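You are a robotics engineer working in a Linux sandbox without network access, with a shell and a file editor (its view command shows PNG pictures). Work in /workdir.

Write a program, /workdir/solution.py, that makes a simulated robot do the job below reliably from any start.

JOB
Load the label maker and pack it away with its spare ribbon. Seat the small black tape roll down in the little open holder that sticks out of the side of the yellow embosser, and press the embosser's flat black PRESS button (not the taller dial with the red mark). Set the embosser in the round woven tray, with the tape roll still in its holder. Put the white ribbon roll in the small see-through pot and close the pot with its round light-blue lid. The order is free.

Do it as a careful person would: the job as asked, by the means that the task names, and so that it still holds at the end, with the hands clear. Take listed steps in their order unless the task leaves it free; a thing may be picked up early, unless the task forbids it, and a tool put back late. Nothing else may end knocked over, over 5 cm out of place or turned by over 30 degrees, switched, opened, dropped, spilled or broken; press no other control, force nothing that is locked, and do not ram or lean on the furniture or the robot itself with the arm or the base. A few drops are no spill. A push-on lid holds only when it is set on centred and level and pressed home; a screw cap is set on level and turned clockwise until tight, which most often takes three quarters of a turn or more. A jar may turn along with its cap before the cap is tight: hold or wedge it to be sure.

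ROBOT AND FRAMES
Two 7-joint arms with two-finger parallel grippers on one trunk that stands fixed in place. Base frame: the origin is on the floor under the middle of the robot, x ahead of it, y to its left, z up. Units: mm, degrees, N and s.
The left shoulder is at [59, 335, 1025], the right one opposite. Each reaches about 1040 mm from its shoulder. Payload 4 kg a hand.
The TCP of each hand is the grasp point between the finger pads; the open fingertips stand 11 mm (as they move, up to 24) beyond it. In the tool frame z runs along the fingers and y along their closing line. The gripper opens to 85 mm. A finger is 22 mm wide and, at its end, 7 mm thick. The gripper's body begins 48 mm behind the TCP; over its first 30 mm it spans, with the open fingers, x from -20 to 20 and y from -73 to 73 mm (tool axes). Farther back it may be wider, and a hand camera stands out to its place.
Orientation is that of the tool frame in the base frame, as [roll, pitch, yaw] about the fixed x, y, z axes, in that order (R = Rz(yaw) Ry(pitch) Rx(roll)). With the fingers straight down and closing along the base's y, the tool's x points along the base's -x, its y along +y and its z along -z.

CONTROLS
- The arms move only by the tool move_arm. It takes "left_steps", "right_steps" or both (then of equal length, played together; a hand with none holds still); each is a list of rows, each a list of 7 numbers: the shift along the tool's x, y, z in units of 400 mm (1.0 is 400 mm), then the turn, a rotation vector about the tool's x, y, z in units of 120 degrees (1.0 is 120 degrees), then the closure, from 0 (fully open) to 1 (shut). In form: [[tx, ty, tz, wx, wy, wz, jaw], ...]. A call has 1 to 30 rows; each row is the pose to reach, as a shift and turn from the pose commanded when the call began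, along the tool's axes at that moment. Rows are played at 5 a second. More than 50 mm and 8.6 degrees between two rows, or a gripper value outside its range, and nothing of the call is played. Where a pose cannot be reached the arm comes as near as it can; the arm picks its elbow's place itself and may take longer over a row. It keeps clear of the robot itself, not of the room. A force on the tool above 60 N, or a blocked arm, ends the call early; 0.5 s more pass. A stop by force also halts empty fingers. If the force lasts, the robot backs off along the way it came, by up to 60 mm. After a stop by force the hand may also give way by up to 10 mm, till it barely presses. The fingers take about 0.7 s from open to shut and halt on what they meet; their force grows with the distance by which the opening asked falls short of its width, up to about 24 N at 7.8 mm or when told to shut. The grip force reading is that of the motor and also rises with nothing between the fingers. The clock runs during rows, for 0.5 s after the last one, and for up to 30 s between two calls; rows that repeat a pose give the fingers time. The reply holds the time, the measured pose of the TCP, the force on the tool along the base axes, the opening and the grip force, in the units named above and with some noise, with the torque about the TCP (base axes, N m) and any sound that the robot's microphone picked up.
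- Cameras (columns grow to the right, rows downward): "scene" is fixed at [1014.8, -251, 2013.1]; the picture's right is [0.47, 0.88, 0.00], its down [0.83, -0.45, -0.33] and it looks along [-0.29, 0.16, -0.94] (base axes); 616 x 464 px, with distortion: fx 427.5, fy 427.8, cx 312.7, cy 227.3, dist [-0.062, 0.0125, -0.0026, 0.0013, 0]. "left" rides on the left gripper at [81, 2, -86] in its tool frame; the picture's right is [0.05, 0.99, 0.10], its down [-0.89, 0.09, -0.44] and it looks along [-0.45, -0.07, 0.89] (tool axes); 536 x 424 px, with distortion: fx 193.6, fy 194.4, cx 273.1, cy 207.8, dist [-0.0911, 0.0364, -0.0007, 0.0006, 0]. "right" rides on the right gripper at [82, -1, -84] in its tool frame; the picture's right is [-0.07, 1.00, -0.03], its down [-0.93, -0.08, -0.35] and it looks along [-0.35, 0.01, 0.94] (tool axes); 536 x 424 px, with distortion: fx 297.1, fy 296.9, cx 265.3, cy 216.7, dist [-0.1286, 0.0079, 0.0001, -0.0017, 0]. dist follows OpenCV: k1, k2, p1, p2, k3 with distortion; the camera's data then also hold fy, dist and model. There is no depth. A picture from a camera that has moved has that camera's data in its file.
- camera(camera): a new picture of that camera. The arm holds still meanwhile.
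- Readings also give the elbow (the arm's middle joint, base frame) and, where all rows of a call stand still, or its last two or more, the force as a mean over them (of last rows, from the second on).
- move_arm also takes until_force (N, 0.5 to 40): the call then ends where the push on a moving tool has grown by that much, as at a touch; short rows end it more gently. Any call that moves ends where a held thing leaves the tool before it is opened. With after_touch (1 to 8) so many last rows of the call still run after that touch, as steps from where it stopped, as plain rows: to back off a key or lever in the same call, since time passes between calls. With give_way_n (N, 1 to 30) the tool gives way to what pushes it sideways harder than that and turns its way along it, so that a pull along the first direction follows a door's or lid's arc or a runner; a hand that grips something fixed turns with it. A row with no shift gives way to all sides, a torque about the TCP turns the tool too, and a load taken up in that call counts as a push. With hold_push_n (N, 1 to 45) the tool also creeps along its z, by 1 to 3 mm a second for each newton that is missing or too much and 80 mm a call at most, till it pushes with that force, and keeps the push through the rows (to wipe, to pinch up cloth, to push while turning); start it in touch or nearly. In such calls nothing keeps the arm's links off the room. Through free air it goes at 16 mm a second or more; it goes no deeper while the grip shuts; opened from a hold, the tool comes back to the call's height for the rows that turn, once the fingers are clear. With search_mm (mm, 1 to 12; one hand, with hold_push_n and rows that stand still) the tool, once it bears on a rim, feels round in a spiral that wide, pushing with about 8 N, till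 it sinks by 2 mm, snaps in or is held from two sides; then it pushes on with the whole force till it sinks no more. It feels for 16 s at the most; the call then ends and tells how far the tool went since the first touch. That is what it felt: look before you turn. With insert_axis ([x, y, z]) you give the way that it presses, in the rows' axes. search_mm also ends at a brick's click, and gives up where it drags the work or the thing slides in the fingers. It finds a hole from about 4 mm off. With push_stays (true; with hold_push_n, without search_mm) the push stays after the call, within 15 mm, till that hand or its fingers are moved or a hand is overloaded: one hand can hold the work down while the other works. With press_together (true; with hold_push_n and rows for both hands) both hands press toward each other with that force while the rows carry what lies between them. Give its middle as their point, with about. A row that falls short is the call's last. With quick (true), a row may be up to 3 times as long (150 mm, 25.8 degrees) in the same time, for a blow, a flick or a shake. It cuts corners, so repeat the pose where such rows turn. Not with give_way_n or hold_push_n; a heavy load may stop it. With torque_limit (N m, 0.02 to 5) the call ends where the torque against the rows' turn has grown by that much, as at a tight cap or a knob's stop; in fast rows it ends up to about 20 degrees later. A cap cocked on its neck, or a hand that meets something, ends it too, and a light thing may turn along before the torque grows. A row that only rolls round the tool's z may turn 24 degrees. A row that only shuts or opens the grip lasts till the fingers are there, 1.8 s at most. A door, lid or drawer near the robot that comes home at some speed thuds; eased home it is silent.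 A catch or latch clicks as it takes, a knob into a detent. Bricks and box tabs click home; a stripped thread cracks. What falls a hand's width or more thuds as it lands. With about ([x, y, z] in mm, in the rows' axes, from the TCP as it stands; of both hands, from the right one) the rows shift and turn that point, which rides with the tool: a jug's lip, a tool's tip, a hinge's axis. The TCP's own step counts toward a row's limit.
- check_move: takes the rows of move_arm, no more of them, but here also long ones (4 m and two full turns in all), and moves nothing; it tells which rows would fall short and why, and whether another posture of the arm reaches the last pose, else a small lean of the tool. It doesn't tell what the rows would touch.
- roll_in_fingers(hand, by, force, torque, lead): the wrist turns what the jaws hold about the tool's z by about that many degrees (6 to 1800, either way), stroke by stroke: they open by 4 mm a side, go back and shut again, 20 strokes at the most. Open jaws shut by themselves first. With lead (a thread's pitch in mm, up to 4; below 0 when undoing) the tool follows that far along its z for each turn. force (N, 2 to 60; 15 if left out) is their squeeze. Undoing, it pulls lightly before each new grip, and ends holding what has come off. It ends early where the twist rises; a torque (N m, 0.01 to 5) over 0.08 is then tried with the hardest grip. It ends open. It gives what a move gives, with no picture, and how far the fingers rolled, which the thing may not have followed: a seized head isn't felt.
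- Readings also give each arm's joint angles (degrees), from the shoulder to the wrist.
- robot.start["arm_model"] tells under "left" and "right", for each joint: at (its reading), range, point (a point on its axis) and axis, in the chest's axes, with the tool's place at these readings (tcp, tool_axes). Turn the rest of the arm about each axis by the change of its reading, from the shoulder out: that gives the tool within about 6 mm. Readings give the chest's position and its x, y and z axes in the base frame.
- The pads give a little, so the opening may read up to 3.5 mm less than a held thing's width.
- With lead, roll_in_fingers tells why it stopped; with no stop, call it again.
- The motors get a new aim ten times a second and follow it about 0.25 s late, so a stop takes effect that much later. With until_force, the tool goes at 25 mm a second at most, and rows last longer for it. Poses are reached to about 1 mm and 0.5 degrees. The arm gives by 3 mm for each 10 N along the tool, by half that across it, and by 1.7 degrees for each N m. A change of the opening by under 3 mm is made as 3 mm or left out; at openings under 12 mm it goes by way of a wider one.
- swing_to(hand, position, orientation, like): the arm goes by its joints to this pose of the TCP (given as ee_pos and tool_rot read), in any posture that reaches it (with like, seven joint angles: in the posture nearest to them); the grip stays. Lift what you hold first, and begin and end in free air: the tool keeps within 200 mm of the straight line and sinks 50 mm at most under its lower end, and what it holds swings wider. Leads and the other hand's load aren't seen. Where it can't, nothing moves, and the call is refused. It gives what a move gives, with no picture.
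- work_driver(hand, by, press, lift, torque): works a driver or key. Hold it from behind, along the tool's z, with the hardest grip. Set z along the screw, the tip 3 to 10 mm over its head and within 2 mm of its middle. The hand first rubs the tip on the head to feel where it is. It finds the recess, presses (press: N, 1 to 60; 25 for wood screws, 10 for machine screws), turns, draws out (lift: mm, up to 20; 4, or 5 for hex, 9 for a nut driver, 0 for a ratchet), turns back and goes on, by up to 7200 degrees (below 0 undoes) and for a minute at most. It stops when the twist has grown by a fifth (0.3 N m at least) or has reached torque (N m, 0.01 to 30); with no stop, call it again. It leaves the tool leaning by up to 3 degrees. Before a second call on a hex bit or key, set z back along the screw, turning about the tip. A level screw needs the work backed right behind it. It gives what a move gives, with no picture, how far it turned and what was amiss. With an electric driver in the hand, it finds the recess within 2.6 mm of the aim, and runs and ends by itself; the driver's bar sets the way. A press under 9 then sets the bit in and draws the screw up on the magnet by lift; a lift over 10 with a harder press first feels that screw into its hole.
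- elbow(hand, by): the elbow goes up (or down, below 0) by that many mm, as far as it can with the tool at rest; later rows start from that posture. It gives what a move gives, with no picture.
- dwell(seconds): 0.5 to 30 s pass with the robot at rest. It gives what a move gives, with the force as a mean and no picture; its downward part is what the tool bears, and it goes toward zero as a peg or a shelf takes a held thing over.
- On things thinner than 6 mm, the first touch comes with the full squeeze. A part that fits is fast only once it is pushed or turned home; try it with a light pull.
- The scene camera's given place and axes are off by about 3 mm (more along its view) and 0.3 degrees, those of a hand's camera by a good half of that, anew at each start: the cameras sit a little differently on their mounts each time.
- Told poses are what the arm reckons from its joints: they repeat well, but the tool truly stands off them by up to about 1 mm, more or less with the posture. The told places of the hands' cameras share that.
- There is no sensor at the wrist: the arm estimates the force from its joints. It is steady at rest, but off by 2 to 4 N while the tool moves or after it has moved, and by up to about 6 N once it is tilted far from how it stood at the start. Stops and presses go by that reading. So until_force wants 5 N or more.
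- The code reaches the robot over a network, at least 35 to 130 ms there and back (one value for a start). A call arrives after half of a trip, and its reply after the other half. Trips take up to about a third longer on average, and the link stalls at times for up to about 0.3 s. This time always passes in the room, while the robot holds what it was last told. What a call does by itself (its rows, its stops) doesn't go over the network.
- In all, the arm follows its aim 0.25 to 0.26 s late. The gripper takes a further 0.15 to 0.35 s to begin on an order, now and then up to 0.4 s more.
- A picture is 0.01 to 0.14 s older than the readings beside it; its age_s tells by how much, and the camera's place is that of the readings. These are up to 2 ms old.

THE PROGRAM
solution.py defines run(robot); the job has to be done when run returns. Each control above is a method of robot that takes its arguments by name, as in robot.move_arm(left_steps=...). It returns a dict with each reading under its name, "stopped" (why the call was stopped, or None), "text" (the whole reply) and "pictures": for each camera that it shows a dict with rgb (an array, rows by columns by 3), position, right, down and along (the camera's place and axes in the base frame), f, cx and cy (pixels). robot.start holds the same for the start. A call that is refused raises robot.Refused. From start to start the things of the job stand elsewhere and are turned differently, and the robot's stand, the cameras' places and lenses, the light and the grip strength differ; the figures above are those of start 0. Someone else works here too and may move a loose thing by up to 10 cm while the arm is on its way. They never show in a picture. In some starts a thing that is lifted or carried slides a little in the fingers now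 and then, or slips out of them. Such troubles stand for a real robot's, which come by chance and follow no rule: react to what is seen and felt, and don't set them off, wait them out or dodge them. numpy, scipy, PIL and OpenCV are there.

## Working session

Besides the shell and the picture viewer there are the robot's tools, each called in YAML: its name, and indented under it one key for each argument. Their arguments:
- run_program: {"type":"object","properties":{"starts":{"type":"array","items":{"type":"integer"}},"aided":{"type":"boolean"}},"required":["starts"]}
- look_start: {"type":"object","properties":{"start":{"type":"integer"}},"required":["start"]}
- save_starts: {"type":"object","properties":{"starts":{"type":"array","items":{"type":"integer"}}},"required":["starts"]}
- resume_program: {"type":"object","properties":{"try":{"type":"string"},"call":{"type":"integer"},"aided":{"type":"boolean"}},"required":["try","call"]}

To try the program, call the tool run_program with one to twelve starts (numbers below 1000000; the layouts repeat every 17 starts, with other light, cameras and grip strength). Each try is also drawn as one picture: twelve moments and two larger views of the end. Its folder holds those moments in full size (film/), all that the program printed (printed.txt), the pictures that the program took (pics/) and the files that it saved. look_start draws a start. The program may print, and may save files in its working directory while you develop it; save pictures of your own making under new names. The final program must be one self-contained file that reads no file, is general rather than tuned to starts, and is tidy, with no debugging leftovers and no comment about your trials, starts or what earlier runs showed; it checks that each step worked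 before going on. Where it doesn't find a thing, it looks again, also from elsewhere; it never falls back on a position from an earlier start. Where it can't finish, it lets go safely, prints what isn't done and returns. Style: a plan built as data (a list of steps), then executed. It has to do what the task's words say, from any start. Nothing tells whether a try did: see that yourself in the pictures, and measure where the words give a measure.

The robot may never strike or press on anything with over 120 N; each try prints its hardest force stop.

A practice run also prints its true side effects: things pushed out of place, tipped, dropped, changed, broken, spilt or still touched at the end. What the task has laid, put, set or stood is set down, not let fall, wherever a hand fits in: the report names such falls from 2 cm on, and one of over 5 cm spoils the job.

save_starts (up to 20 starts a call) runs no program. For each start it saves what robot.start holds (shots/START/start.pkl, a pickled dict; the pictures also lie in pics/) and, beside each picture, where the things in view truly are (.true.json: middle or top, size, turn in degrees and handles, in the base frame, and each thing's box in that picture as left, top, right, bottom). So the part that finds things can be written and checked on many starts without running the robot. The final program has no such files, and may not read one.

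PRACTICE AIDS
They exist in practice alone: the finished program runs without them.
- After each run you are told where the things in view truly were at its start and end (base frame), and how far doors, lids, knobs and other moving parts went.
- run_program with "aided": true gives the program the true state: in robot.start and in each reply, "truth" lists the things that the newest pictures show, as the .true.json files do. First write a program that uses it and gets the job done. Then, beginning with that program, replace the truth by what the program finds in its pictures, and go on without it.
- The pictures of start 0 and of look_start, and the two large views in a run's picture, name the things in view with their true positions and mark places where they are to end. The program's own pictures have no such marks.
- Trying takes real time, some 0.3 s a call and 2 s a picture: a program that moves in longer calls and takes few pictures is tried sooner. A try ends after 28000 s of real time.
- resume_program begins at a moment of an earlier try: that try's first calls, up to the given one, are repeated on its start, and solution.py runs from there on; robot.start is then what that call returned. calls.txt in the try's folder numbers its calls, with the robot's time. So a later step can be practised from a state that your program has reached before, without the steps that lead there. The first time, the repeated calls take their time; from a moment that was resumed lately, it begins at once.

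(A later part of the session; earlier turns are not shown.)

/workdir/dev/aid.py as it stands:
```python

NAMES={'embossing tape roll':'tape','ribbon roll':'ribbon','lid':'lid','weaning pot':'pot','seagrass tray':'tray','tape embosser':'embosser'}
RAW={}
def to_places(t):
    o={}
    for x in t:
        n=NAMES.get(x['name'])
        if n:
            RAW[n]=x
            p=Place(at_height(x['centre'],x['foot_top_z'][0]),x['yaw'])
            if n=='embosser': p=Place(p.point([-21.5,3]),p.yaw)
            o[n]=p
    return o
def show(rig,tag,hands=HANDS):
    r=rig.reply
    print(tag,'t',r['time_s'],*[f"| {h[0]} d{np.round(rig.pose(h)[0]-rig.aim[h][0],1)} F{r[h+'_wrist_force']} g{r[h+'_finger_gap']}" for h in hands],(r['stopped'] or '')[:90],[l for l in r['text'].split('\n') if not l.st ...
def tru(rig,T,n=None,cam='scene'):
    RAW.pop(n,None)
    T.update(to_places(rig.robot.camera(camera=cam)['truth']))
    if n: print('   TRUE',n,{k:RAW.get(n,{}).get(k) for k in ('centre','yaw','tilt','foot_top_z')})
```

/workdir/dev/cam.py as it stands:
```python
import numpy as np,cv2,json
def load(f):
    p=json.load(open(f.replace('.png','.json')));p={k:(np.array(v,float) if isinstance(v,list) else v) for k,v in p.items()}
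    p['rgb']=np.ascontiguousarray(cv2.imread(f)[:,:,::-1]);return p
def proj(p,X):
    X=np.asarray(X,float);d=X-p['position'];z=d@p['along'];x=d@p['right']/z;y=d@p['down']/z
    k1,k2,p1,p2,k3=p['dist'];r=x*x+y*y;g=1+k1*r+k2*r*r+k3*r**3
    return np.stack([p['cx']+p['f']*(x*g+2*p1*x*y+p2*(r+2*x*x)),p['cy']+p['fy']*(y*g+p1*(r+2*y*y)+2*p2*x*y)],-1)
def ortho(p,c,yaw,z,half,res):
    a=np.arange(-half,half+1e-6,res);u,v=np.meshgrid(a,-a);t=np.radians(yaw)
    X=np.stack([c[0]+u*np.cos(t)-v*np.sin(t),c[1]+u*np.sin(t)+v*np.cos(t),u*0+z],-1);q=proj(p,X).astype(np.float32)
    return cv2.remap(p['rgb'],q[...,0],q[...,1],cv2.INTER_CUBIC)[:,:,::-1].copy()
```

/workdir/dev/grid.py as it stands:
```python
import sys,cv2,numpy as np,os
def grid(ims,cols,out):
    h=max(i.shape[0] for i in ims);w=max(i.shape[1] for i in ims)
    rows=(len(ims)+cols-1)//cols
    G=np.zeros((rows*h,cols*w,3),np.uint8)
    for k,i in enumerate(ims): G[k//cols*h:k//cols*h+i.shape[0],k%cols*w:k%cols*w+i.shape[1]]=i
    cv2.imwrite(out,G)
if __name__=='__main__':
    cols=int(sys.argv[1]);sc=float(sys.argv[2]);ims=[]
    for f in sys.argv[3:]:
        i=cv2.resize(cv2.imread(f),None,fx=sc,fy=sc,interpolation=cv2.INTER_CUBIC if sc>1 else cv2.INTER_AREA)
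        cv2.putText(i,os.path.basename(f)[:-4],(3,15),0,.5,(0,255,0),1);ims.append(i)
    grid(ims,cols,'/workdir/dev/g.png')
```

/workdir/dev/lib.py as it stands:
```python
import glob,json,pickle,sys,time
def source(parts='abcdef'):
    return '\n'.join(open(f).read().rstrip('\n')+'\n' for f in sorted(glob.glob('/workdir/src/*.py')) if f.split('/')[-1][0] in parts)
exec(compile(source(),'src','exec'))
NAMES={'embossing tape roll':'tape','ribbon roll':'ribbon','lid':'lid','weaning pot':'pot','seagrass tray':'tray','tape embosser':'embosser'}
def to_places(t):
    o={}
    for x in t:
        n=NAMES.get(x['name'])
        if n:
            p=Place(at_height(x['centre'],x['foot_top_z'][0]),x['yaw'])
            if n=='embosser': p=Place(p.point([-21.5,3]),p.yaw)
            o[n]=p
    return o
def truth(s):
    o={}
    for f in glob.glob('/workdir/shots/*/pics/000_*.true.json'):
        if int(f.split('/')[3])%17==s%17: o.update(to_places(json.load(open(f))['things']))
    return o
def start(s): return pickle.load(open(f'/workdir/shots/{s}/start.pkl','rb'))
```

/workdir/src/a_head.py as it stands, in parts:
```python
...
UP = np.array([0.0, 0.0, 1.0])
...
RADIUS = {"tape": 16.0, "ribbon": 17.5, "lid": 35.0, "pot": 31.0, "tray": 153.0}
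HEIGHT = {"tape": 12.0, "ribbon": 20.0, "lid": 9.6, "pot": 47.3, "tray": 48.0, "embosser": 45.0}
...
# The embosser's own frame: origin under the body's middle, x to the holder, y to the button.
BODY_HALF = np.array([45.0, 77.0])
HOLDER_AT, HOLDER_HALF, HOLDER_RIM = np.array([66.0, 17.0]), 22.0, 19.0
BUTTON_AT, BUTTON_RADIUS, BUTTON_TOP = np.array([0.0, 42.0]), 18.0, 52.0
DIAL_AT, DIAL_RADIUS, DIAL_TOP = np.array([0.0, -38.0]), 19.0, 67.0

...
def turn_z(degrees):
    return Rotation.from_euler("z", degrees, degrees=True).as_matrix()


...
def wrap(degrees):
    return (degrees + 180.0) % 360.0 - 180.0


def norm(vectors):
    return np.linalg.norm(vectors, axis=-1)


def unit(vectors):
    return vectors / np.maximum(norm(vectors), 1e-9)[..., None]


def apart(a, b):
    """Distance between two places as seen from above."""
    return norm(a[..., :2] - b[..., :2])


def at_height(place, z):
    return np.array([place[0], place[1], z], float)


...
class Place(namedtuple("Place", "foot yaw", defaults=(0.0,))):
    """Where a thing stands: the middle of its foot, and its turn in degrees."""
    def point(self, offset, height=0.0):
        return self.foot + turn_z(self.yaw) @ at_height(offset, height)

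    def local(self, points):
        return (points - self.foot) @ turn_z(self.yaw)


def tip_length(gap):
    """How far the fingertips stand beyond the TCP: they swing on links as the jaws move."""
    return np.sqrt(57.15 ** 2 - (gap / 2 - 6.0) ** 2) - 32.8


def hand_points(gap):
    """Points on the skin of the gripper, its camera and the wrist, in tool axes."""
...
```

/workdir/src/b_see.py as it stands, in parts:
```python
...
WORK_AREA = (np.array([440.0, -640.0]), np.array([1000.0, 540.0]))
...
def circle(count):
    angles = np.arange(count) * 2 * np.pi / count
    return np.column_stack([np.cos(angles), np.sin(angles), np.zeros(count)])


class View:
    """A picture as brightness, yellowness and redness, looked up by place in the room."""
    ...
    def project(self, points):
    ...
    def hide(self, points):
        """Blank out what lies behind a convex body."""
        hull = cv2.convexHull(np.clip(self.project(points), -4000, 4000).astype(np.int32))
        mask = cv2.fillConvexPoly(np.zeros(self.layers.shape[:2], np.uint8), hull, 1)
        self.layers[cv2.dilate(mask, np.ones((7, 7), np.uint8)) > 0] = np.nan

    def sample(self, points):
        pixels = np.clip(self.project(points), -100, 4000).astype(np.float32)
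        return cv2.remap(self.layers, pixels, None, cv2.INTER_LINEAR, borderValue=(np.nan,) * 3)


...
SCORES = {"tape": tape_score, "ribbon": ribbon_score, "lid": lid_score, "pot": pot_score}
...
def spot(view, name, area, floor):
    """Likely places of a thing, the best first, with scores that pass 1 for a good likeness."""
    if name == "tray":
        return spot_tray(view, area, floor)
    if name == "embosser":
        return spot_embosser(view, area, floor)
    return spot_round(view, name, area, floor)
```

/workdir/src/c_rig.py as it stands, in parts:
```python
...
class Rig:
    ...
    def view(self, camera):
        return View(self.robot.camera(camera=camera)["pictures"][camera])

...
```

```bash
cd /workdir && cat >> src/b_see.py <<'E'


def edge(points, normals, change, loose=False):
    """Rows of: a point, its outward normal, the change of the layers across it, and whether its size is free."""
    return np.column_stack([points, normals, np.tile([*change, loose], (len(points), 1))])


def silhouette(points, normals, camera, low, high, change):
    """The outline of upright walls: their foot where they face the camera, else their top."""
    facing = ((camera - points) * normals).sum(-1) > 0
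    return edge(points + np.where(facing, low, high)[:, None] * UP, normals, change)


def embosser_edges(place, camera):
    ring, turn = circle(20), turn_z(place.yaw)
    edges = [silhouette(place.point(at) + radius * ring, ring, camera, HEIGHT["embosser"], top, (0, 6, 0))
             for at, radius, top in ((BUTTON_AT, BUTTON_RADIUS, BUTTON_TOP), (DIAL_AT, DIAL_RADIUS, DIAL_TOP - 2))]
    for normal in circle(4):
        along = np.cross(UP, normal)
        depth, length = np.abs(normal[:2]) @ BODY_HALF, np.abs(along[:2]) @ BODY_HALF - 12
        wall = depth * normal + np.arange(-length, length, 8.0)[:, None] * along
        walls = [(wall[apart(wall, HOLDER_AT) > 36], 3.0, HEIGHT["embosser"] - 4)]
        if normal[0] > -0.5:
            side = at_height(HOLDER_AT, 0) + HOLDER_HALF * normal + np.linspace(-16, 16, 12)[:, None] * along
            walls.append((side[side[:, 0] > BODY_HALF[0] + 12], HOLDER_FLOOR - 3, HOLDER_RIM))
        edges += [silhouette(place.foot + points @ turn.T, np.tile(turn @ normal, (len(points), 1)),
                             camera, low, high, (0, -10, 0)) for points, low, high in walls]
    return edges


def outline(name, place, camera):
    ring, small = circle(48), circle(24)
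    foot, top, radius = place.foot, place.foot + HEIGHT[name] * UP, RADIUS.get(name)
    if name == "embosser":
        return embosser_edges(place, camera)
    if name == "tape":
        return [edge(top + 6 * small, small, (-4, 0, 0), loose=True),
                silhouette(foot + radius * ring, ring, camera, 0, HEIGHT[name], (2.5, 7, 0))]
    if name == "ribbon":
        return [edge(top + 5 * small, small, (3, -16, 0), loose=True), edge(top + radius * ring, ring, (-4, 10, 0))]
    if name == "lid":
        return [silhouette(foot + radius * ring, ring, camera, 1, HEIGHT[name] - 1, (0, 14, 0))]
    return [edge(top + radius * ring, ring, (-4, 16, 0))]


def edge_offsets(view, edges, reach):
    """How far outward each edge is seen from where it is expected, and how clear it is (1 and more is clear)."""
    points, normals, change = edges[:, :3], edges[:, 3:6], edges[:, 6:9]
    pixel = norm(points.mean(0) - view.position) / view.picture["f"]
    reach = max(reach, 1.5 * pixel)
    count = int(4 * reach / pixel) + 6
    steps = np.arange(-count, count + 1) * pixel / 4
    profile = (view.sample(points[:, None] + steps[:, None] * normals[:, None]) * change[:, None]).sum(-1)
    profile = ndimage.convolve1d(profile, np.array([1, 2, 3, 2, 1]) / 9, axis=1, mode="nearest")
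    rise, steps = profile[:, 10:] - profile[:, :-10], steps[5:-5]
    seen = np.isfinite(rise[:, np.abs(steps) <= 1.5 * pixel]).all(1)
    rise = np.nan_to_num(rise)
    best = (rise * np.exp(-0.5 * (steps / reach) ** 2)).argmax(1)
    clear = rise[np.arange(len(rise)), best]
    crest = np.maximum(rise - 0.7 * clear[:, None], 0) * (np.abs(steps - steps[best, None]) < 2 * pixel) + 1e-9
    return crest @ steps / crest.sum(1), np.where(seen, clear, np.nan), pixel


def fit(view, name, place):
    """Shift a thing till its outline lies on the picture's edges; also gives the share that does."""
    start = place.foot
    for reach in (7.0, 4.0, 2.5, 2.0, 2.0):
        edges = np.vstack(outline(name, place, view.position))
        offsets, clear, pixel = edge_offsets(view, edges, reach)
        points, normals = edges[:, :3], edges[:, 3:6]
        rays = points - view.position
        slopes = np.column_stack([normals[:, :2], (normals * rays).sum(-1) / -rays[:, 2],
                                  np.radians(np.cross(points - place.foot, normals)[:, 2]), edges[:, 9]])
        damping = np.diag([0.01, 0.01, 0.002 * pixel ** 4, 0.01, 0.01])
        pull = damping @ [0, 0, start[2] - place.foot[2], 0, 0]
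        misses = np.zeros(len(edges))
        for _ in range(6):
            weights = np.clip(np.nan_to_num(clear), 0, 1.5) ** 2 / (1 + (misses / (0.4 * pixel + 0.1 * reach)) ** 2) ** 2
            change = np.linalg.solve((slopes.T * weights) @ slopes + damping, (slopes.T * weights) @ offsets + pull)
            misses = offsets - slopes @ change
        place = Place(place.foot + change[:3] / max(1, norm(change[:3]) / 15), place.yaw + change[3])
    good = (np.nan_to_num(clear) > 0.6) & (np.abs(misses) < 0.5 * pixel + 0.6)
    return place, good.sum() / max(np.isfinite(clear).sum(), 0.55 * len(edges))
E
sed -i 's/^HOLDER_AT, HOLDER_HALF, HOLDER_RIM = .*/HOLDER_AT, HOLDER_HALF, HOLDER_FLOOR, HOLDER_RIM = np.array([66.0, 17.0]), 22.0, 9.7, 19.0/' src/a_head.py
python - <<'E'
s=open('/workdir/src/b_see.py').read()
s=s.replace('''    def sample(self, points):''','''    def at_level(self, point, z):
        """The place at height z that is seen in the same direction as the point."""
        ray = point - self.position
        return self.position + ray * (z - self.position[2]) / ray[2]

    def sample(self, points):''')
open('/workdir/src/b_see.py','w').write(s)
E
cd dev && cat > t6.py <<'E'
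from lib import *
import os
names=sys.argv[1:] or ['embosser','lid','pot','tape','ribbon']
S=sorted(int(x) for x in os.listdir('/workdir/shots'));TT={k:truth(k) for k in range(17)}
np.set_printoptions(suppress=True,precision=2,linewidth=150)
for n in names:
    G=[];B=[]
    for s in S:
        v=View(start(s)['pictures']['scene']);T=TT[s%17]
        c=spot(v,n,WORK_AREA,T[n].foot[2])
        if n=='pot': c=[x for x in c if apart(x[0].foot,T['lid'].foot)>40]
        if n in SCORES: c=[x for x in c if not (np.abs(T['embosser'].local(x[0].foot)[:2])<BODY_HALF).all()]
        for p,sc in c:
            if sc<.2: continue
            q,sup=fit(v,n,p)
            ok=apart(q.foot,T[n].foot)<25 and (n!='embosser' or abs(wrap(q.yaw-T[n].yaw))<20)
            (G if ok else B).append((s,sc,sup,min(sc,1.5)*sup**2,*(np.r_[q.foot-T[n].foot,wrap(q.yaw-T[n].yaw)] if ok else np.r_[q.foot,q.yaw])))
    G=np.array(G);B=np.array(B)
    print(n,len(set(G[:,0])),'sup',np.percentile(G[:,2],[0,5,50]),'false sup',np.percentile(B[:,2],[50,95,100]),'err',G[:,4:].mean(0),G[:,4:].std(0))
    print(G[np.argsort(G[:,3])[:3]]);print(B[np.argsort(-B[:,3])[:3]])
E
python t6.py
```

```text
embosser 80 sup [0.43 0.44 0.57] false sup [0.31 0.45 0.53] err [-0.61 -0.64 -3.35  0.2 ] [4.82 4.89 6.23 1.16]
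[[29.    0.76  0.47  0.17 -5.22 -2.28  3.21  1.42]
 [36.    0.89  0.47  0.2  -0.95 -4.95  1.67  0.95]
 [78.    0.6   0.57  0.2   4.28  3.15 -0.92  0.11]]
[[ 49.     1.1    0.53   0.31 813.64  37.08 892.04  94.16]
 [ 55.     1.16   0.5    0.29 794.11 -47.79 887.82  89.49]
 [ 67.     1.08   0.5    0.27 853.6   95.83 900.78  93.85]]
lid 80 sup [0.81 1.   1.  ] false sup [0.38 0.56 0.77] err [-1.57  1.94 -7.71 87.29] [ 4.67  5.44  4.26 27.24]
[[ 74.     1.52   0.81   0.99  -5.06   4.6   -3.97  98.  ]
 [  5.     1.44   0.88   1.11  -4.21  -0.73  -6.94 127.  ]
 [ 76.     1.26   1.     1.26  -0.36  -2.06  -3.39 123.  ]]
[[  57.      1.4     0.46    0.29  985.28 -263.26  905.61    0.  ]
 [  30.      0.64    0.6     0.23  760.22  359.42  890.41    0.  ]
 [  76.      1.48    0.4     0.23  971.76 -418.25  908.66   -0.  ]]
pot 80 sup [0.38 0.44 0.55] false sup [0.4  0.52 0.62] err [-0.16 -2.11  6.96 10.37] [ 4.44  5.58  7.37 93.2 ]
[[ 35.     0.92   0.42   0.16   3.   -11.08   0.4   18.  ]
 [ 52.     0.83   0.5    0.21  -0.15   0.05   0.79  18.  ]
 [ 68.     1.58   0.38   0.21  -9.24  -4.25   0.71 -95.  ]]
[[ 61.     1.55   0.62   0.59 977.49  51.56 900.67   0.  ]
 [ 27.     1.61   0.58   0.51 963.31  59.84 902.81   0.  ]
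 [  7.     1.69   0.52   0.41 813.31  66.14 901.15   0.  ]]
tape 80 sup [0.25 0.65 0.81] false sup [0.22 0.39 0.42] err [ -0.58  -0.19  -4.57 -31.38] [  4.96   4.78   2.55 103.36]
[[  28.      0.21    0.25    0.01   21.96   -1.38    0.34  180.  ]
 [  29.      0.46    0.74    0.25   -5.07   -4.08   -1.87 -125.  ]
 [  51.      0.37    0.83    0.26   -1.48    8.6    -2.07  -17.  ]]
[[ 33.     0.54   0.42   0.09 835.18  31.95 905.19  -0.  ]
 [  2.     0.53   0.35   0.06 968.16 -85.81 906.96   0.  ]
 [ 19.     0.38   0.38   0.05 962.83 -90.2  906.89   0.  ]]
ribbon 80 sup [0.86 0.93 1.  ] false sup [0.4  0.49 0.51] err [ -0.05  -0.56   1.47 -19.77] [  3.99   4.81   2.2  104.  ]
[[  36.      1.48    0.86    1.1     1.12   -1.33    1.77   82.  ]
 [  67.      3.81    0.88    1.15    2.24   -4.9     2.21  -49.  ]
 [  76.      2.78    0.89    1.19    1.11   -3.25    0.12 -113.  ]]
[[ 59.     1.21   0.42   0.21 747.3  -23.72 909.95   0.  ]
 [ 47.     1.22   0.4    0.2  794.15  68.1  898.13   0.  ]
 [  7.     1.22   0.39   0.18 817.88  81.54 902.52   0.  ]]
```

```bash
cd /workdir/dev && cat > draw.py <<'E'
from lib import *
from cam import load
from grid import grid
def draw(v,n,p,size=460,tag='',layer=None):
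    E=np.vstack(outline(n,p,v.position));off,clear,px=edge_offsets(v,E,2.5)
    a=v.project(E[:,:3]);b=v.project(E[:,:3]+off[:,None]*E[:,3:6])
    c=(a.min(0)+a.max(0))/2;half=np.ptp(a,axis=0).max()*.62+3;k=size/2/half
    M=np.array([[k,0,size/2-k*c[0]],[0,k,size/2-k*c[1]]])
    src=np.ascontiguousarray(v.picture['rgb'][:,:,::-1]).astype(np.uint8)
    if layer is not None: src=np.repeat(np.clip(np.nan_to_num(v.layers[...,1:2])*300+40,0,255).astype(np.uint8),3,2)
    src[np.isnan(v.layers[...,0]),0]=90
    im=cv2.warpAffine(src,M,(size,size),flags=cv2.INTER_CUBIC)
    for x,y,cl in zip(a,b,clear):
        cv2.circle(im,tuple(np.rint(M@[*x,1]).astype(int)),1,(255,0,0),-1)
        if np.isfinite(cl): cv2.circle(im,tuple(np.rint(M@[*y,1]).astype(int)),2,(0,255,0) if cl>.6 else (0,0,255),-1)
    cv2.putText(im,tag,(3,15),0,.5,(0,255,0),1)
    return im
E
cat > t7.py <<'E'
from draw import *
ims=[]
for f,s,n in [('006_start14/pics/031_left',14,'embosser'),('006_start14/pics/070_left',14,'pot'),('005_start0/pics/007_left',0,'embosser'),('005_start0/pics/005_scene',0,'embosser'),('005_start0/pics/005_scene',0,'pot'),('005_start5/pics/005_scene',5,'pot')]:
    v=View(load(f'../runs/{f}.png'));T=truth(s);p,sup=fit(v,n,T[n]);print(f,n,np.round(p.foot-T[n].foot,1),round(p.yaw-T[n].yaw,1),sup)
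    ims+=[draw(v,n,p),draw(v,n,p,layer=1)]
grid(ims,4,'g.png')
E
python t7.py
```

```text
006_start14/pics/031_left embosser [ 1.6  1.6 -6.1] -0.0 0.5826086956521739
006_start14/pics/070_left pot [-0.2  0.8  3.4] 0.0 0.9375
005_start0/pics/007_left embosser [-1.3 -4.2 -7.5] -0.2 0.48695652173913045
005_start0/pics/005_scene embosser [-10.    4.3  -6.9] 0.8 0.6521739130434783
005_start0/pics/005_scene pot [-4.5  1.3  0.8] -0.0 0.4375
005_start5/pics/005_scene pot [-0.2 -3.2  1.3] -0.0 0.5
```

View /workdir/dev/g.png

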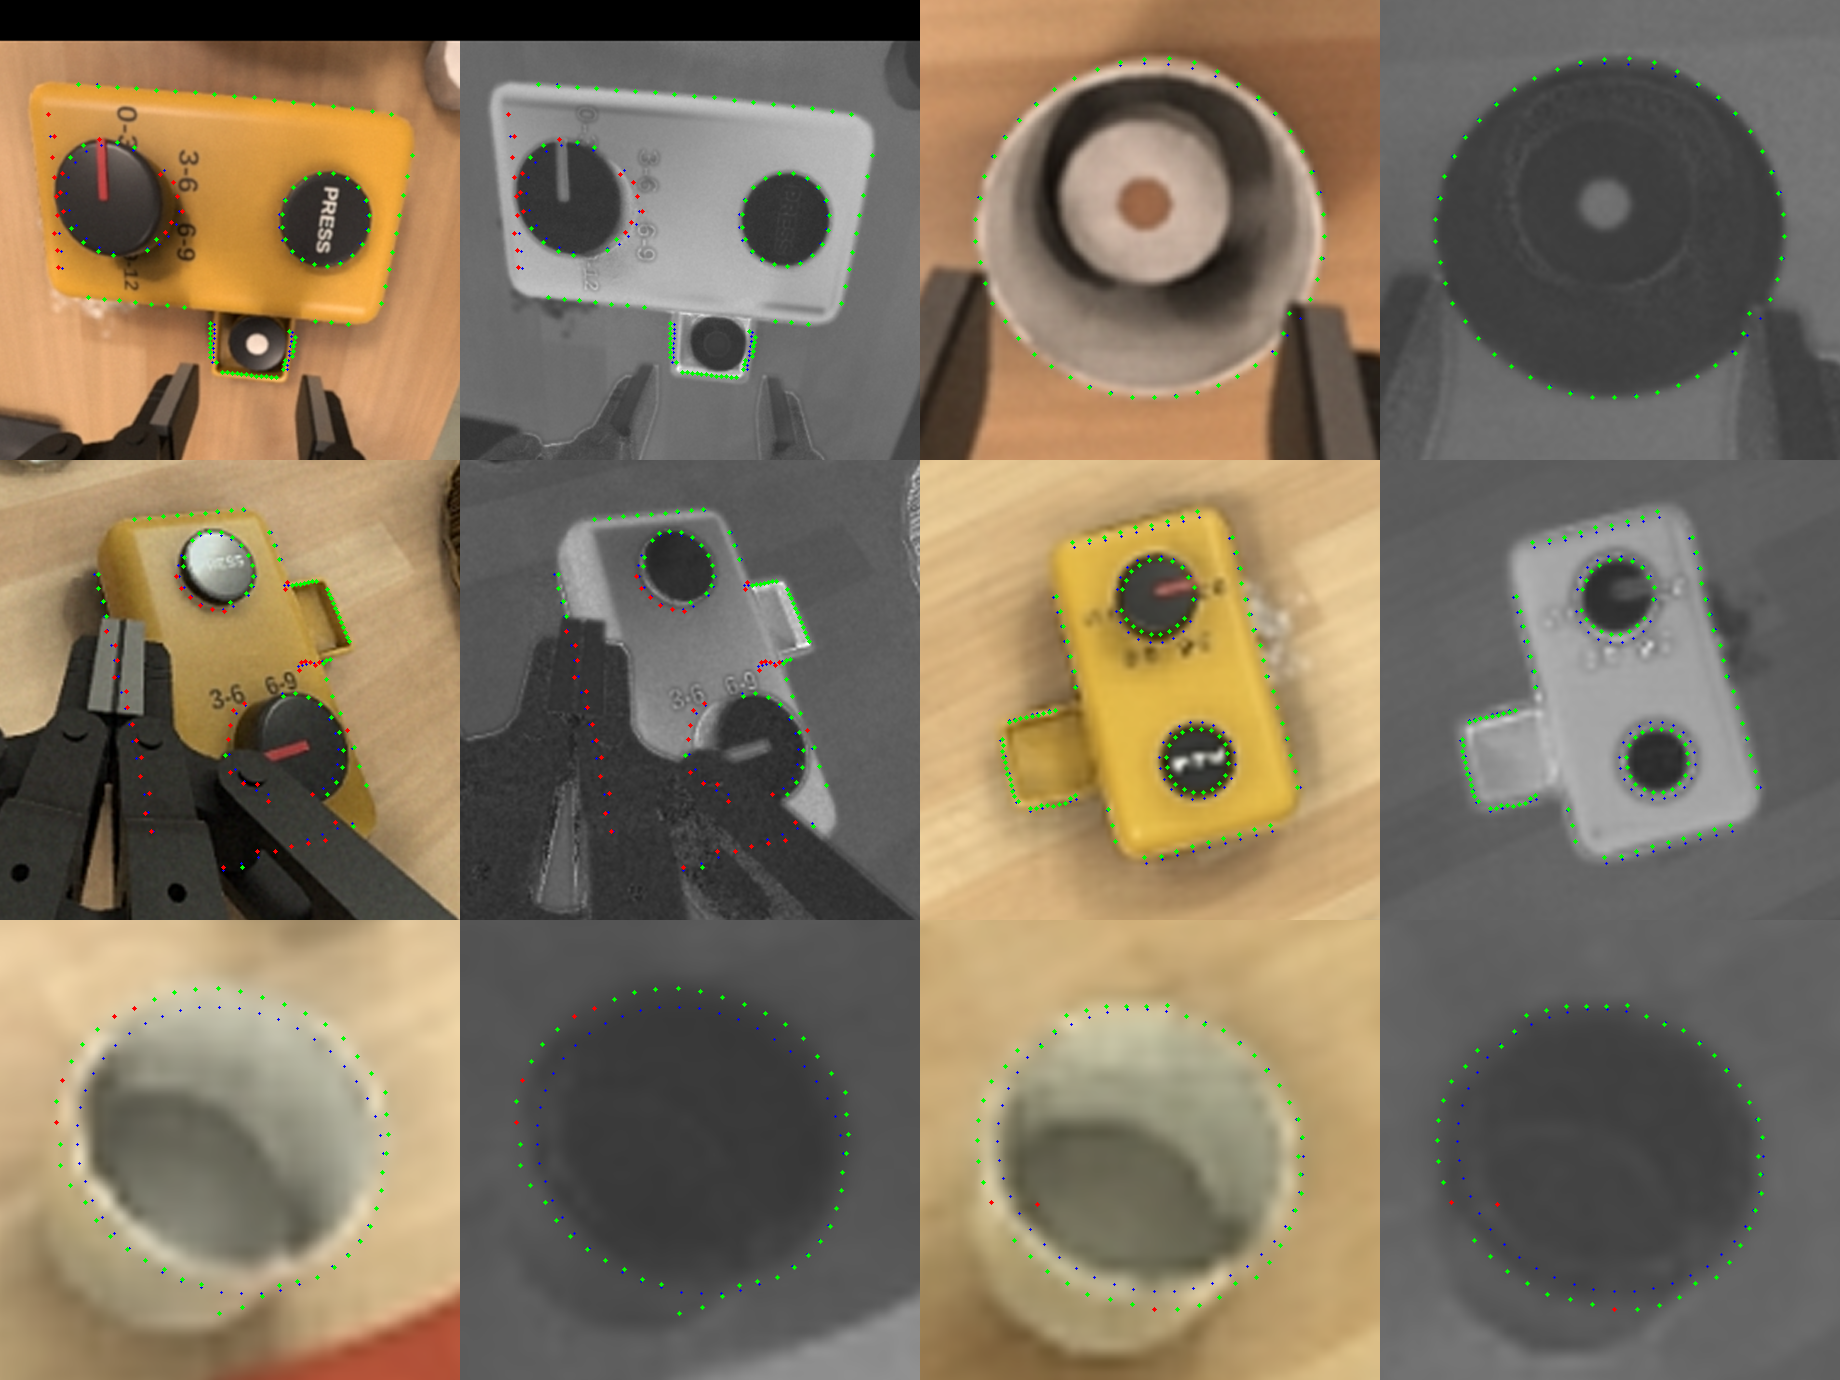

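```bash
cd /workdir && python - <<'E'
s=open('src/b_see.py').read()
a=s.index('def edge(points')
s=s[:a]+'''def edge(points, normals, change, bloom):
    """Rows of: a point, its outward normal, how the layers change across it, and the way blur moves it."""
    return np.column_stack([points, normals, np.tile([*change, bloom], (len(points), 1))])


def silhouette(points, normals, camera, low, high):
    """The outline of upright walls: their foot where they face the camera, else their top."""
    facing = ((camera - points) * normals).sum(-1) > 0
    return points + np.where(facing, low, high)[:, None] * UP, normals


def embosser_edges(place, camera):
    ring, turn = circle(20), turn_z(place.yaw)
    edges = [edge(*silhouette(place.point(at) + radius * ring, ring, camera, top - side, top - 1), (0, 6, 0), -1)
             for at, radius, top, side in ((BUTTON_AT, BUTTON_RADIUS, BUTTON_TOP, 2),
                                           (DIAL_AT, DIAL_RADIUS, DIAL_TOP, 8))]
    for normal in circle(4):
        along = np.cross(UP, normal)
        depth, length = np.abs(normal[:2]) @ BODY_HALF, np.abs(along[:2]) @ BODY_HALF - 12
        wall = depth * normal + np.arange(-length, length, 8.0)[:, None] * along
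        walls = [(wall[apart(wall, HOLDER_AT) > 36], 3.0, HEIGHT["embosser"] - 5)]
        if normal[0] > -0.5:
            side = at_height(HOLDER_AT, 0) + HOLDER_HALF * normal + np.linspace(-16, 16, 12)[:, None] * along
            walls.append((side[side[:, 0] > BODY_HALF[0] + 12], HOLDER_FLOOR - 3, HOLDER_RIM))
        for points, low, high in walls:
            normals = np.tile(turn @ normal, (len(points), 1))
            edges.append(edge(*silhouette(place.foot + points @ turn.T, normals, camera, low, high), (0, -10, 0), 0.5))
    return edges


def outline(name, place, camera):
    if name == "embosser":
        return embosser_edges(place, camera)
    ring, small = circle(48), circle(24)
    base, top = place.foot + RADIUS[name] * ring, HEIGHT[name] * UP
    if name == "tape":
        return [edge(place.foot + top + 6 * small, small, (-4, 0, 0), 1),
                edge(*silhouette(base, ring, camera, 0, HEIGHT[name]), (2.5, 7, 0), -1)]
    if name == "ribbon":
        return [edge(place.foot + top + 5 * small, small, (3, -16, 0), -1), edge(base + top, ring, (-4, 10, 0), 1)]
    if name == "lid":
        return [edge(*silhouette(base, ring, camera, 4, HEIGHT[name] - 1), (0, 14, 0), 1)]
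    return [edge(base + top, ring, (-4, 16, 0), 1)]


'''+s[s.index('def edge_offsets'):]
s=s.replace("damping = np.diag([0.01, 0.01, 0.002 * pixel ** 4, 0.01, 0.01])","damping = np.diag([0.01, 0.01, (pixel / 8) ** 2, 0.01, 2.0])")
open('src/b_see.py','w').write(s)
s=open('src/a_head.py').read()
s=s.replace("[45.0, 77.0]","[45.0, 80.0]").replace("[66.0, 17.0]","[66.0, 20.0]").replace("[0.0, 42.0]","[0.0, 45.0]").replace("[0.0, -38.0]","[0.0, -35.0]")
open('src/a_head.py','w').write(s)
E
sed -i 's/\[-21.5,3\]/[-21.5,0]/' dev/lib.py dev/aid.py
cd dev && cat > t8.py <<'E'
import lib
from draw import *
from scipy.optimize import least_squares
# local positions of parts from truth
acc={}
for f in glob.glob('/workdir/shots/*/pics/000_scene.true.json'):
    t=json.load(open(f))['things'];e=to_places(t).get('embosser')
    for x in t:
        if x['name'].startswith('tape embosser '):
            for k in ('top','centre','handles'):
                if k in x: acc.setdefault(x['name']+k,[]).append(e.local(np.array(x[k]).reshape(-1,3)[0]))
for k,v in acc.items(): print(k,np.round(np.mean(v,0),2),np.round(np.std(v,0),2))
V=[]
for f in sorted(glob.glob('../runs/00[2-7]*/pics/*_[lr]*.png')):
    s=int(f.split('start')[1].split('/')[0]);v=View(load(f));e=truth(s)['embosser']
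    q=v.project(np.array([e.point([a,b],40) for a in (-45,80) for b in (-80,80)]))
    if (q>0).all() and (q<[536,424]).all():
        p,sup=fit(v,'embosser',e);print(f,np.round(p.foot-e.foot,1),round(p.yaw-e.yaw,1),round(sup,2),np.round(e.local(v.position)))
        if sup>.6: V.append(draw(v,'embosser',p,tag=f[8:],layer=1))
grid(V[:12],4,'g.png')
E
python t8.py
```

```text
tape embosser tape baytop [66.11 20.01  9.  ] [0.35 0.51 0.  ]
tape embosser press buttoncentre [ 0.11 44.96 48.46] [0.51 0.39 0.5 ]
tape embosser press buttonhandles [ 0.11 44.96 52.  ] [0.51 0.39 0.  ]
tape embosser size wheelcentre [  0.08 -34.9   56.  ] [0.41 0.26 0.  ]
tape embosser size wheelhandles [  0.08 -34.9   60.  ] [0.41 0.26 0.  ]
../runs/002_start0/pics/000_left.png [ 6.2  0.4 -0.3] -8.2 0.04 [-146. -536.  324.]
../runs/002_start0/pics/002_right.png [  8.9   1.7 -11.4] -1.4 0.63 [ 123. -238.  300.]
../runs/002_start0/pics/004_right.png [ 11.7   2.6 -13.4] -1.1 0.69 [ 123. -237.  300.]
../runs/002_start0/pics/006_right.png [ 12.9   2.9 -14.7] -0.7 0.7 [ 127. -228.  292.]
../runs/002_start0/pics/009_right.png [ 11.2   3.1 -13.4] -0.8 0.69 [ 131. -220.  286.]
../runs/002_start0/pics/011_right.png [ 10.5   3.5 -13.1] -2.0 0.62 [ 130. -212.  277.]
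../runs/003_start0/pics/000_left.png [ 6.2  0.4 -0.3] -8.2 0.04 [-146. -536.  324.]
../runs/003_start0/pics/033_left.png [-1.7  5.5 -0.1] 3.0 0.06 [-232. -503.  322.]
../runs/003_start0/pics/035_left.png [-3.8  6.4 -0.1] 3.7 0.05 [-231. -501.  321.]
../runs/003_start0/pics/037_left.png [-4.1  6.6 -0.3] 3.7 0.08 [-232. -502.  319.]
../runs/003_start0/pics/040_left.png [ 5.1 -4.8 -0.2] -2.3 0.04 [-233. -501.  317.]
../runs/003_start0/pics/043_left.png [ 2.3 -1.6 -0.1] -1.1 0.05 [-233. -500.  316.]
../runs/003_start0/pics/045_left.png [-6.8  3.7  0.3] 5.9 0.07 [-232. -500.  315.]
../runs/004_start14/pics/000_left.png [14.  -1.3 -4.6] 5.9 0.21 [289. 370. 344.]
../runs/004_start14/pics/000_right.png [ 15.    2.8 -12.3] -1.1 0.62 [-66. 432. 373.]
../runs/004_start14/pics/069_right.png [ 0.9  3.2 -2.9] 0.1 0.56 [-236.   41.  335.]
../runs/005_start0/pics/000_left.png [ 6.2  0.4 -0.3] -8.2 0.04 [-146. -536.  324.]
../runs/005_start0/pics/007_left.png [-1.3 -4.1 -7. ] -0.1 0.5 [-115.  -22.  224.]
../runs/005_start0/pics/009_right.png [ 1.2  1.4 -2.4] 0.3 0.57 [112.  46. 224.]
../runs/005_start5/pics/000_right.png [12.1  1.3 -8. ] 0.7 0.58 [-41. 486. 322.]
../runs/005_start5/pics/007_left.png [ 2.4  0.4 -5.7] -0.8 0.54 [116. -19. 228.]
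../runs/005_start5/pics/008_right.png [-0.5  2.  -4. ] 0.1 0.57 [-108.  -22.  228.]
../runs/006_start14/pics/000_left.png [14.  -1.3 -4.6] 5.9 0.21 [289. 370. 344.]
../runs/006_start14/pics/000_right.png [ 15.    2.8 -12.3] -1.1 0.62 [-66. 432. 373.]
../runs/006_start14/pics/023_left.png [ 2.3  2.  -3.4] -0.3 0.73 [  7.  22. 181.]
../runs/006_start14/pics/031_left.png [ 2.4  1.6 -3.2] -0.4 0.69 [  7.  22. 184.]
```

```bash
cd /workdir/dev && cat > t9.py <<'E'
from draw import *
ims=[]
for f in ['002_start0/pics/002_right','002_start0/pics/009_right','004_start14/pics/069_right','005_start0/pics/007_left','005_start0/pics/009_right','005_start5/pics/007_left','005_start5/pics/008_right','006_start14/pics/031_left','006_start14/pics/000_right']:
    s=int(f.split('start')[1].split('/')[0]);v=View(load(f'../runs/{f}.png'));e=truth(s)['embosser']
    ims.append(draw(v,'embosser',e,size=620,tag=f))
grid(ims,3,'g.png')
E
python t9.py
```

```text
(no output)
```

View /workdir/dev/g.png

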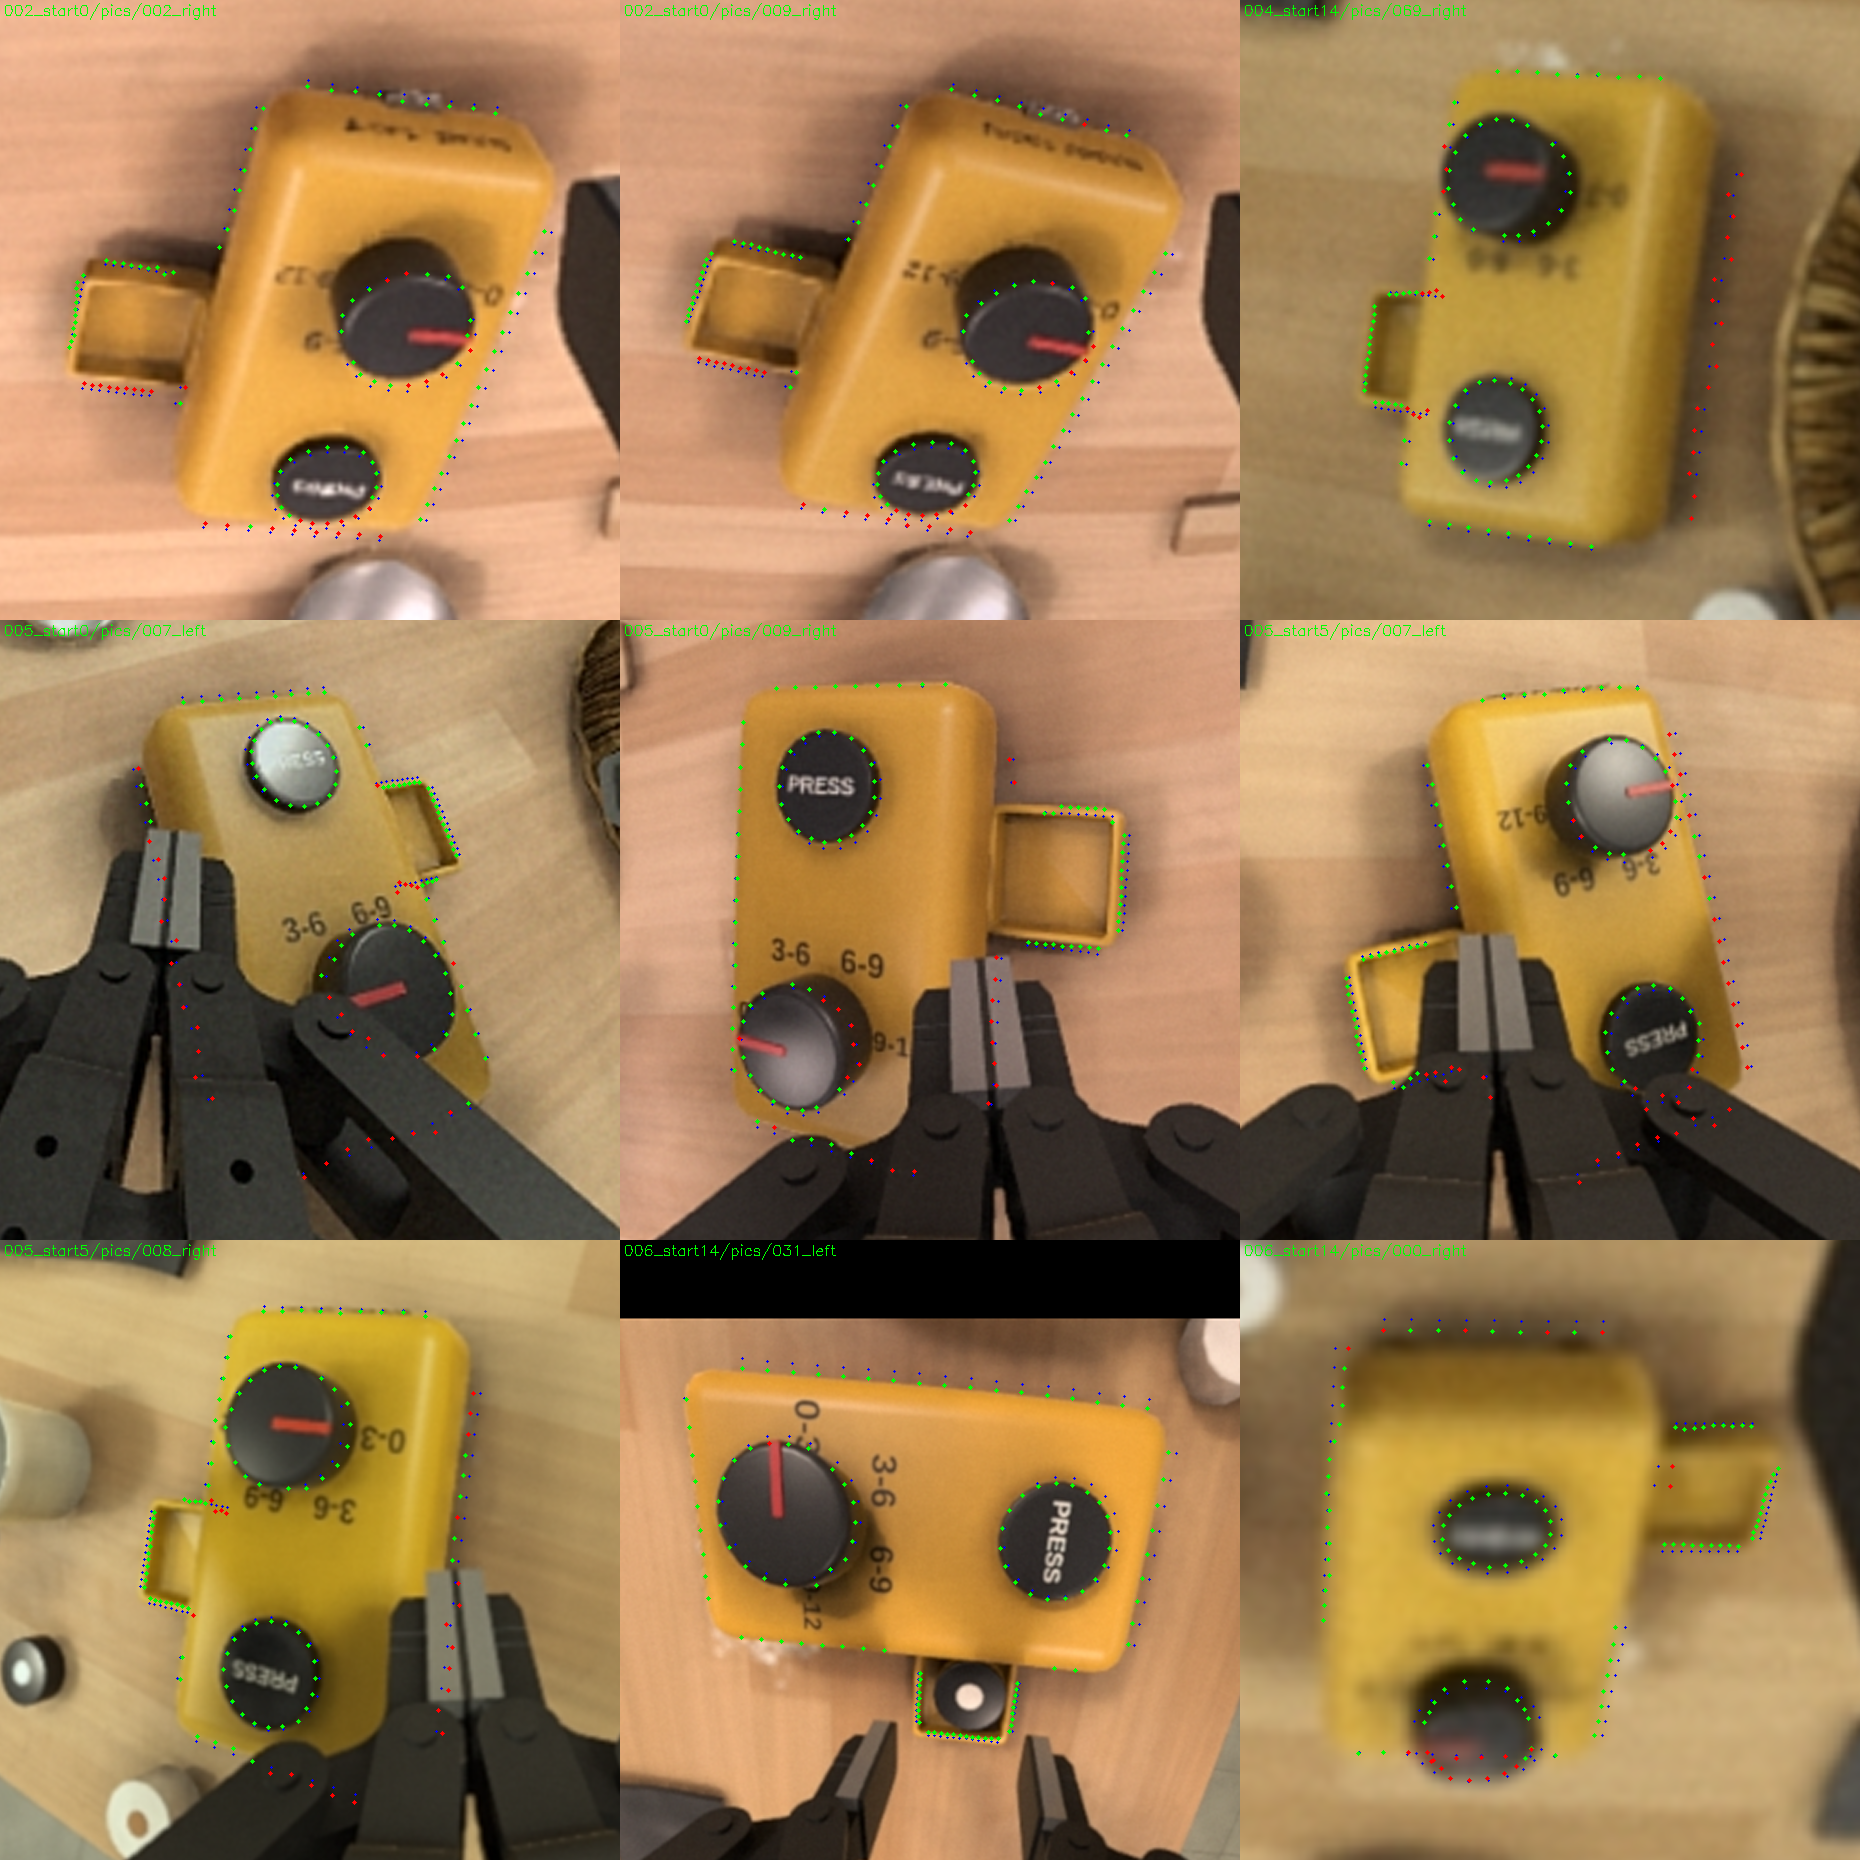

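```bash
cd /workdir && python - <<'E'
s=open('src/b_see.py').read()
a=s.index('def silhouette(');b=s.index('def outline(')
s=s[:a]+'''def silhouette(points, normals, camera, low, high, rounding=0.0):
    """The outline of upright walls: their foot where they face the camera, else their top."""
    ray = camera - points - (low + high) / 2 * UP
    facing = (ray * normals).sum(-1, keepdims=True)
    grazed = unit(ray[:, 2:] * normals - facing * UP)
    return points + np.where(facing > 0, low + rounding, high - rounding) * UP + rounding * (grazed - normals), normals


def embosser_edges(place, camera):
    ring, turn = circle(24), turn_z(place.yaw)
    edges = [edge(place.point(BUTTON_AT, BUTTON_TOP) + BUTTON_RADIUS * ring, ring, (0, 6, 0), -1),
             edge(place.point(DIAL_AT, DIAL_TOP) + DIAL_RADIUS * ring, ring, (0, 6, 0), -1)]
    for normal in circle(4):
        along = np.cross(UP, normal)
        depth, length = np.abs(normal[:2]) @ BODY_HALF, np.abs(along[:2]) @ BODY_HALF - BODY_ROUNDING - 2
        wall = depth * normal + np.linspace(-length, length, int(length / 4))[:, None] * along
        walls = [(wall[apart(wall, HOLDER_AT) > 36], (0.0, HEIGHT["embosser"], BODY_ROUNDING), (0, -10, 0))]
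        if normal[0] > -0.5:
            side = at_height(HOLDER_AT, 0) + HOLDER_HALF * normal + np.linspace(-16, 16, 12)[:, None] * along
            walls.append((side[side[:, 0] > BODY_HALF[0] + 12], (HOLDER_RIM - 2, HOLDER_RIM), (-4, -10, 0)))
        for points, heights, change in walls:
            normals = np.tile(turn @ normal, (len(points), 1))
            edges.append(edge(*silhouette(place.foot + points @ turn.T, normals, camera, *heights), change, 0.5))
    return edges


'''+s[b:]
open('src/b_see.py','w').write(s)
E
cd dev && cat >> draw.py <<'E'
def mask(v,pos,axes,gap):
    points,tip=hand_points(gap),tip_length(gap)
    for side in (-1,1):
        for low,high in ((tip-31,tip),(tip-49,tip-29),(-70,tip-43)):
            v.hide(pos+points[(side*points[:,1]>=0)&(points[:,2]>=low)&(points[:,2]<=high)]@axes.T)
def hand_view(f,gap):
    s=int(f.split('start')[1].split('/')[0]);v=View(load(f'../runs/{f}.png'));h=f.split('_')[-1];st=start(s);v0=View(st['pictures'][h])
    A0=Rotation.from_euler('xyz',st[h+'_tool_rot'],degrees=True).as_matrix();A=v.axes@v0.axes.T@A0
    mask(v,v.position-A@A0.T@(v0.position-st[h+'_ee_pos']),A,gap);return v,truth(s)
E
cat > t10.py <<'E'
import lib
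from draw import *
np.set_printoptions(suppress=True,precision=2,linewidth=170)
V=[hand_view(f,g) for f,g in [('002_start0/pics/002_right',85),('002_start0/pics/009_right',30),('004_start14/pics/069_right',85),('005_start0/pics/007_left',0),('005_start0/pics/009_right',0),('005_start5/pics/007_left',0),('005_start5/pics/008_right',0),('006_start14/pics/031_left',40),('006_start14/pics/029_left',40)]]
def ev():
    r=[]
    for v,T in V:
        e=T['embosser'];p,sup=fit(v,'embosser',e);q=v.at_level(p.foot+45*UP,e.foot[2]+45)
        r.append((sup,*(q-e.foot)[:2],p.foot[2]-e.foot[2],p.yaw-e.yaw))
    return np.array(r)
lib.BODY_ROUNDING=10.
for it in range(2):
  for k,vals in (('BODY_ROUNDING',[6,8,9,10,11,12,14]),('BUTTON_RADIUS',[16.5,17,17.5,18,18.5]),('DIAL_RADIUS',[17.5,18,18.5,19,19.5,20]),('DIAL_TOP',[64,65,66,67,68]),('HOLDER_HALF',[20.5,21,21.5,22,22.5]),('HOLDER_RIM',[14,16,17,18,19,21])):
    sc=[]
    for x in vals: setattr(lib,k,x);sc.append(ev()[:,0].mean())
    setattr(lib,k,vals[int(np.argmax(sc))]);print(k,vals,np.array(sc))
print(ev())
grid([draw(v,'embosser',fit(v,'embosser',T['embosser'])[0],size=480) for v,T in V[1:]],4,'g.png')
E
python t10.py
```

```text
BODY_ROUNDING [6, 8, 9, 10, 11, 12, 14] [0.65 0.73 0.74 0.75 0.74 0.73 0.69]
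BUTTON_RADIUS [16.5, 17, 17.5, 18, 18.5] [0.69 0.74 0.76 0.75 0.73]
DIAL_RADIUS [17.5, 18, 18.5, 19, 19.5, 20] [0.72 0.74 0.74 0.76 0.74 0.7 ]
DIAL_TOP [64, 65, 66, 67, 68] [0.75 0.78 0.78 0.76 0.72]
HOLDER_HALF [20.5, 21, 21.5, 22, 22.5] [0.67 0.71 0.73 0.78 0.78]
HOLDER_RIM [14, 16, 17, 18, 19, 21] [0.75 0.76 0.76 0.77 0.78 0.78]
BODY_ROUNDING [6, 8, 9, 10, 11, 12, 14] [0.65 0.74 0.77 0.78 0.78 0.77 0.72]
BUTTON_RADIUS [16.5, 17, 17.5, 18, 18.5] [0.8  0.81 0.78 0.75 0.7 ]
DIAL_RADIUS [17.5, 18, 18.5, 19, 19.5, 20] [0.72 0.75 0.79 0.81 0.79 0.76]
DIAL_TOP [64, 65, 66, 67, 68] [0.78 0.81 0.79 0.76 0.69]
HOLDER_HALF [20.5, 21, 21.5, 22, 22.5] [0.69 0.71 0.72 0.79 0.81]
HOLDER_RIM [14, 16, 17, 18, 19, 21] [0.75 0.76 0.78 0.79 0.81 0.78]
[[  0.75  -5.61  -0.89  -2.81   0.29]
 [  0.74  -3.7   -0.84 -10.59  -0.34]
 [  0.59   0.77   1.91   0.16  -0.05]
 [  0.79  -1.3    0.25  -1.72   0.66]
 [  0.9    1.74   0.22  -0.17   0.57]
 [  0.86   2.45   3.38  -3.06  -0.07]
 [  0.8    0.12   0.63  -1.87   0.05]
 [  0.99   1.64   1.75  -0.79   0.15]
 [  0.85   1.54   1.56  -0.45   0.01]]
```

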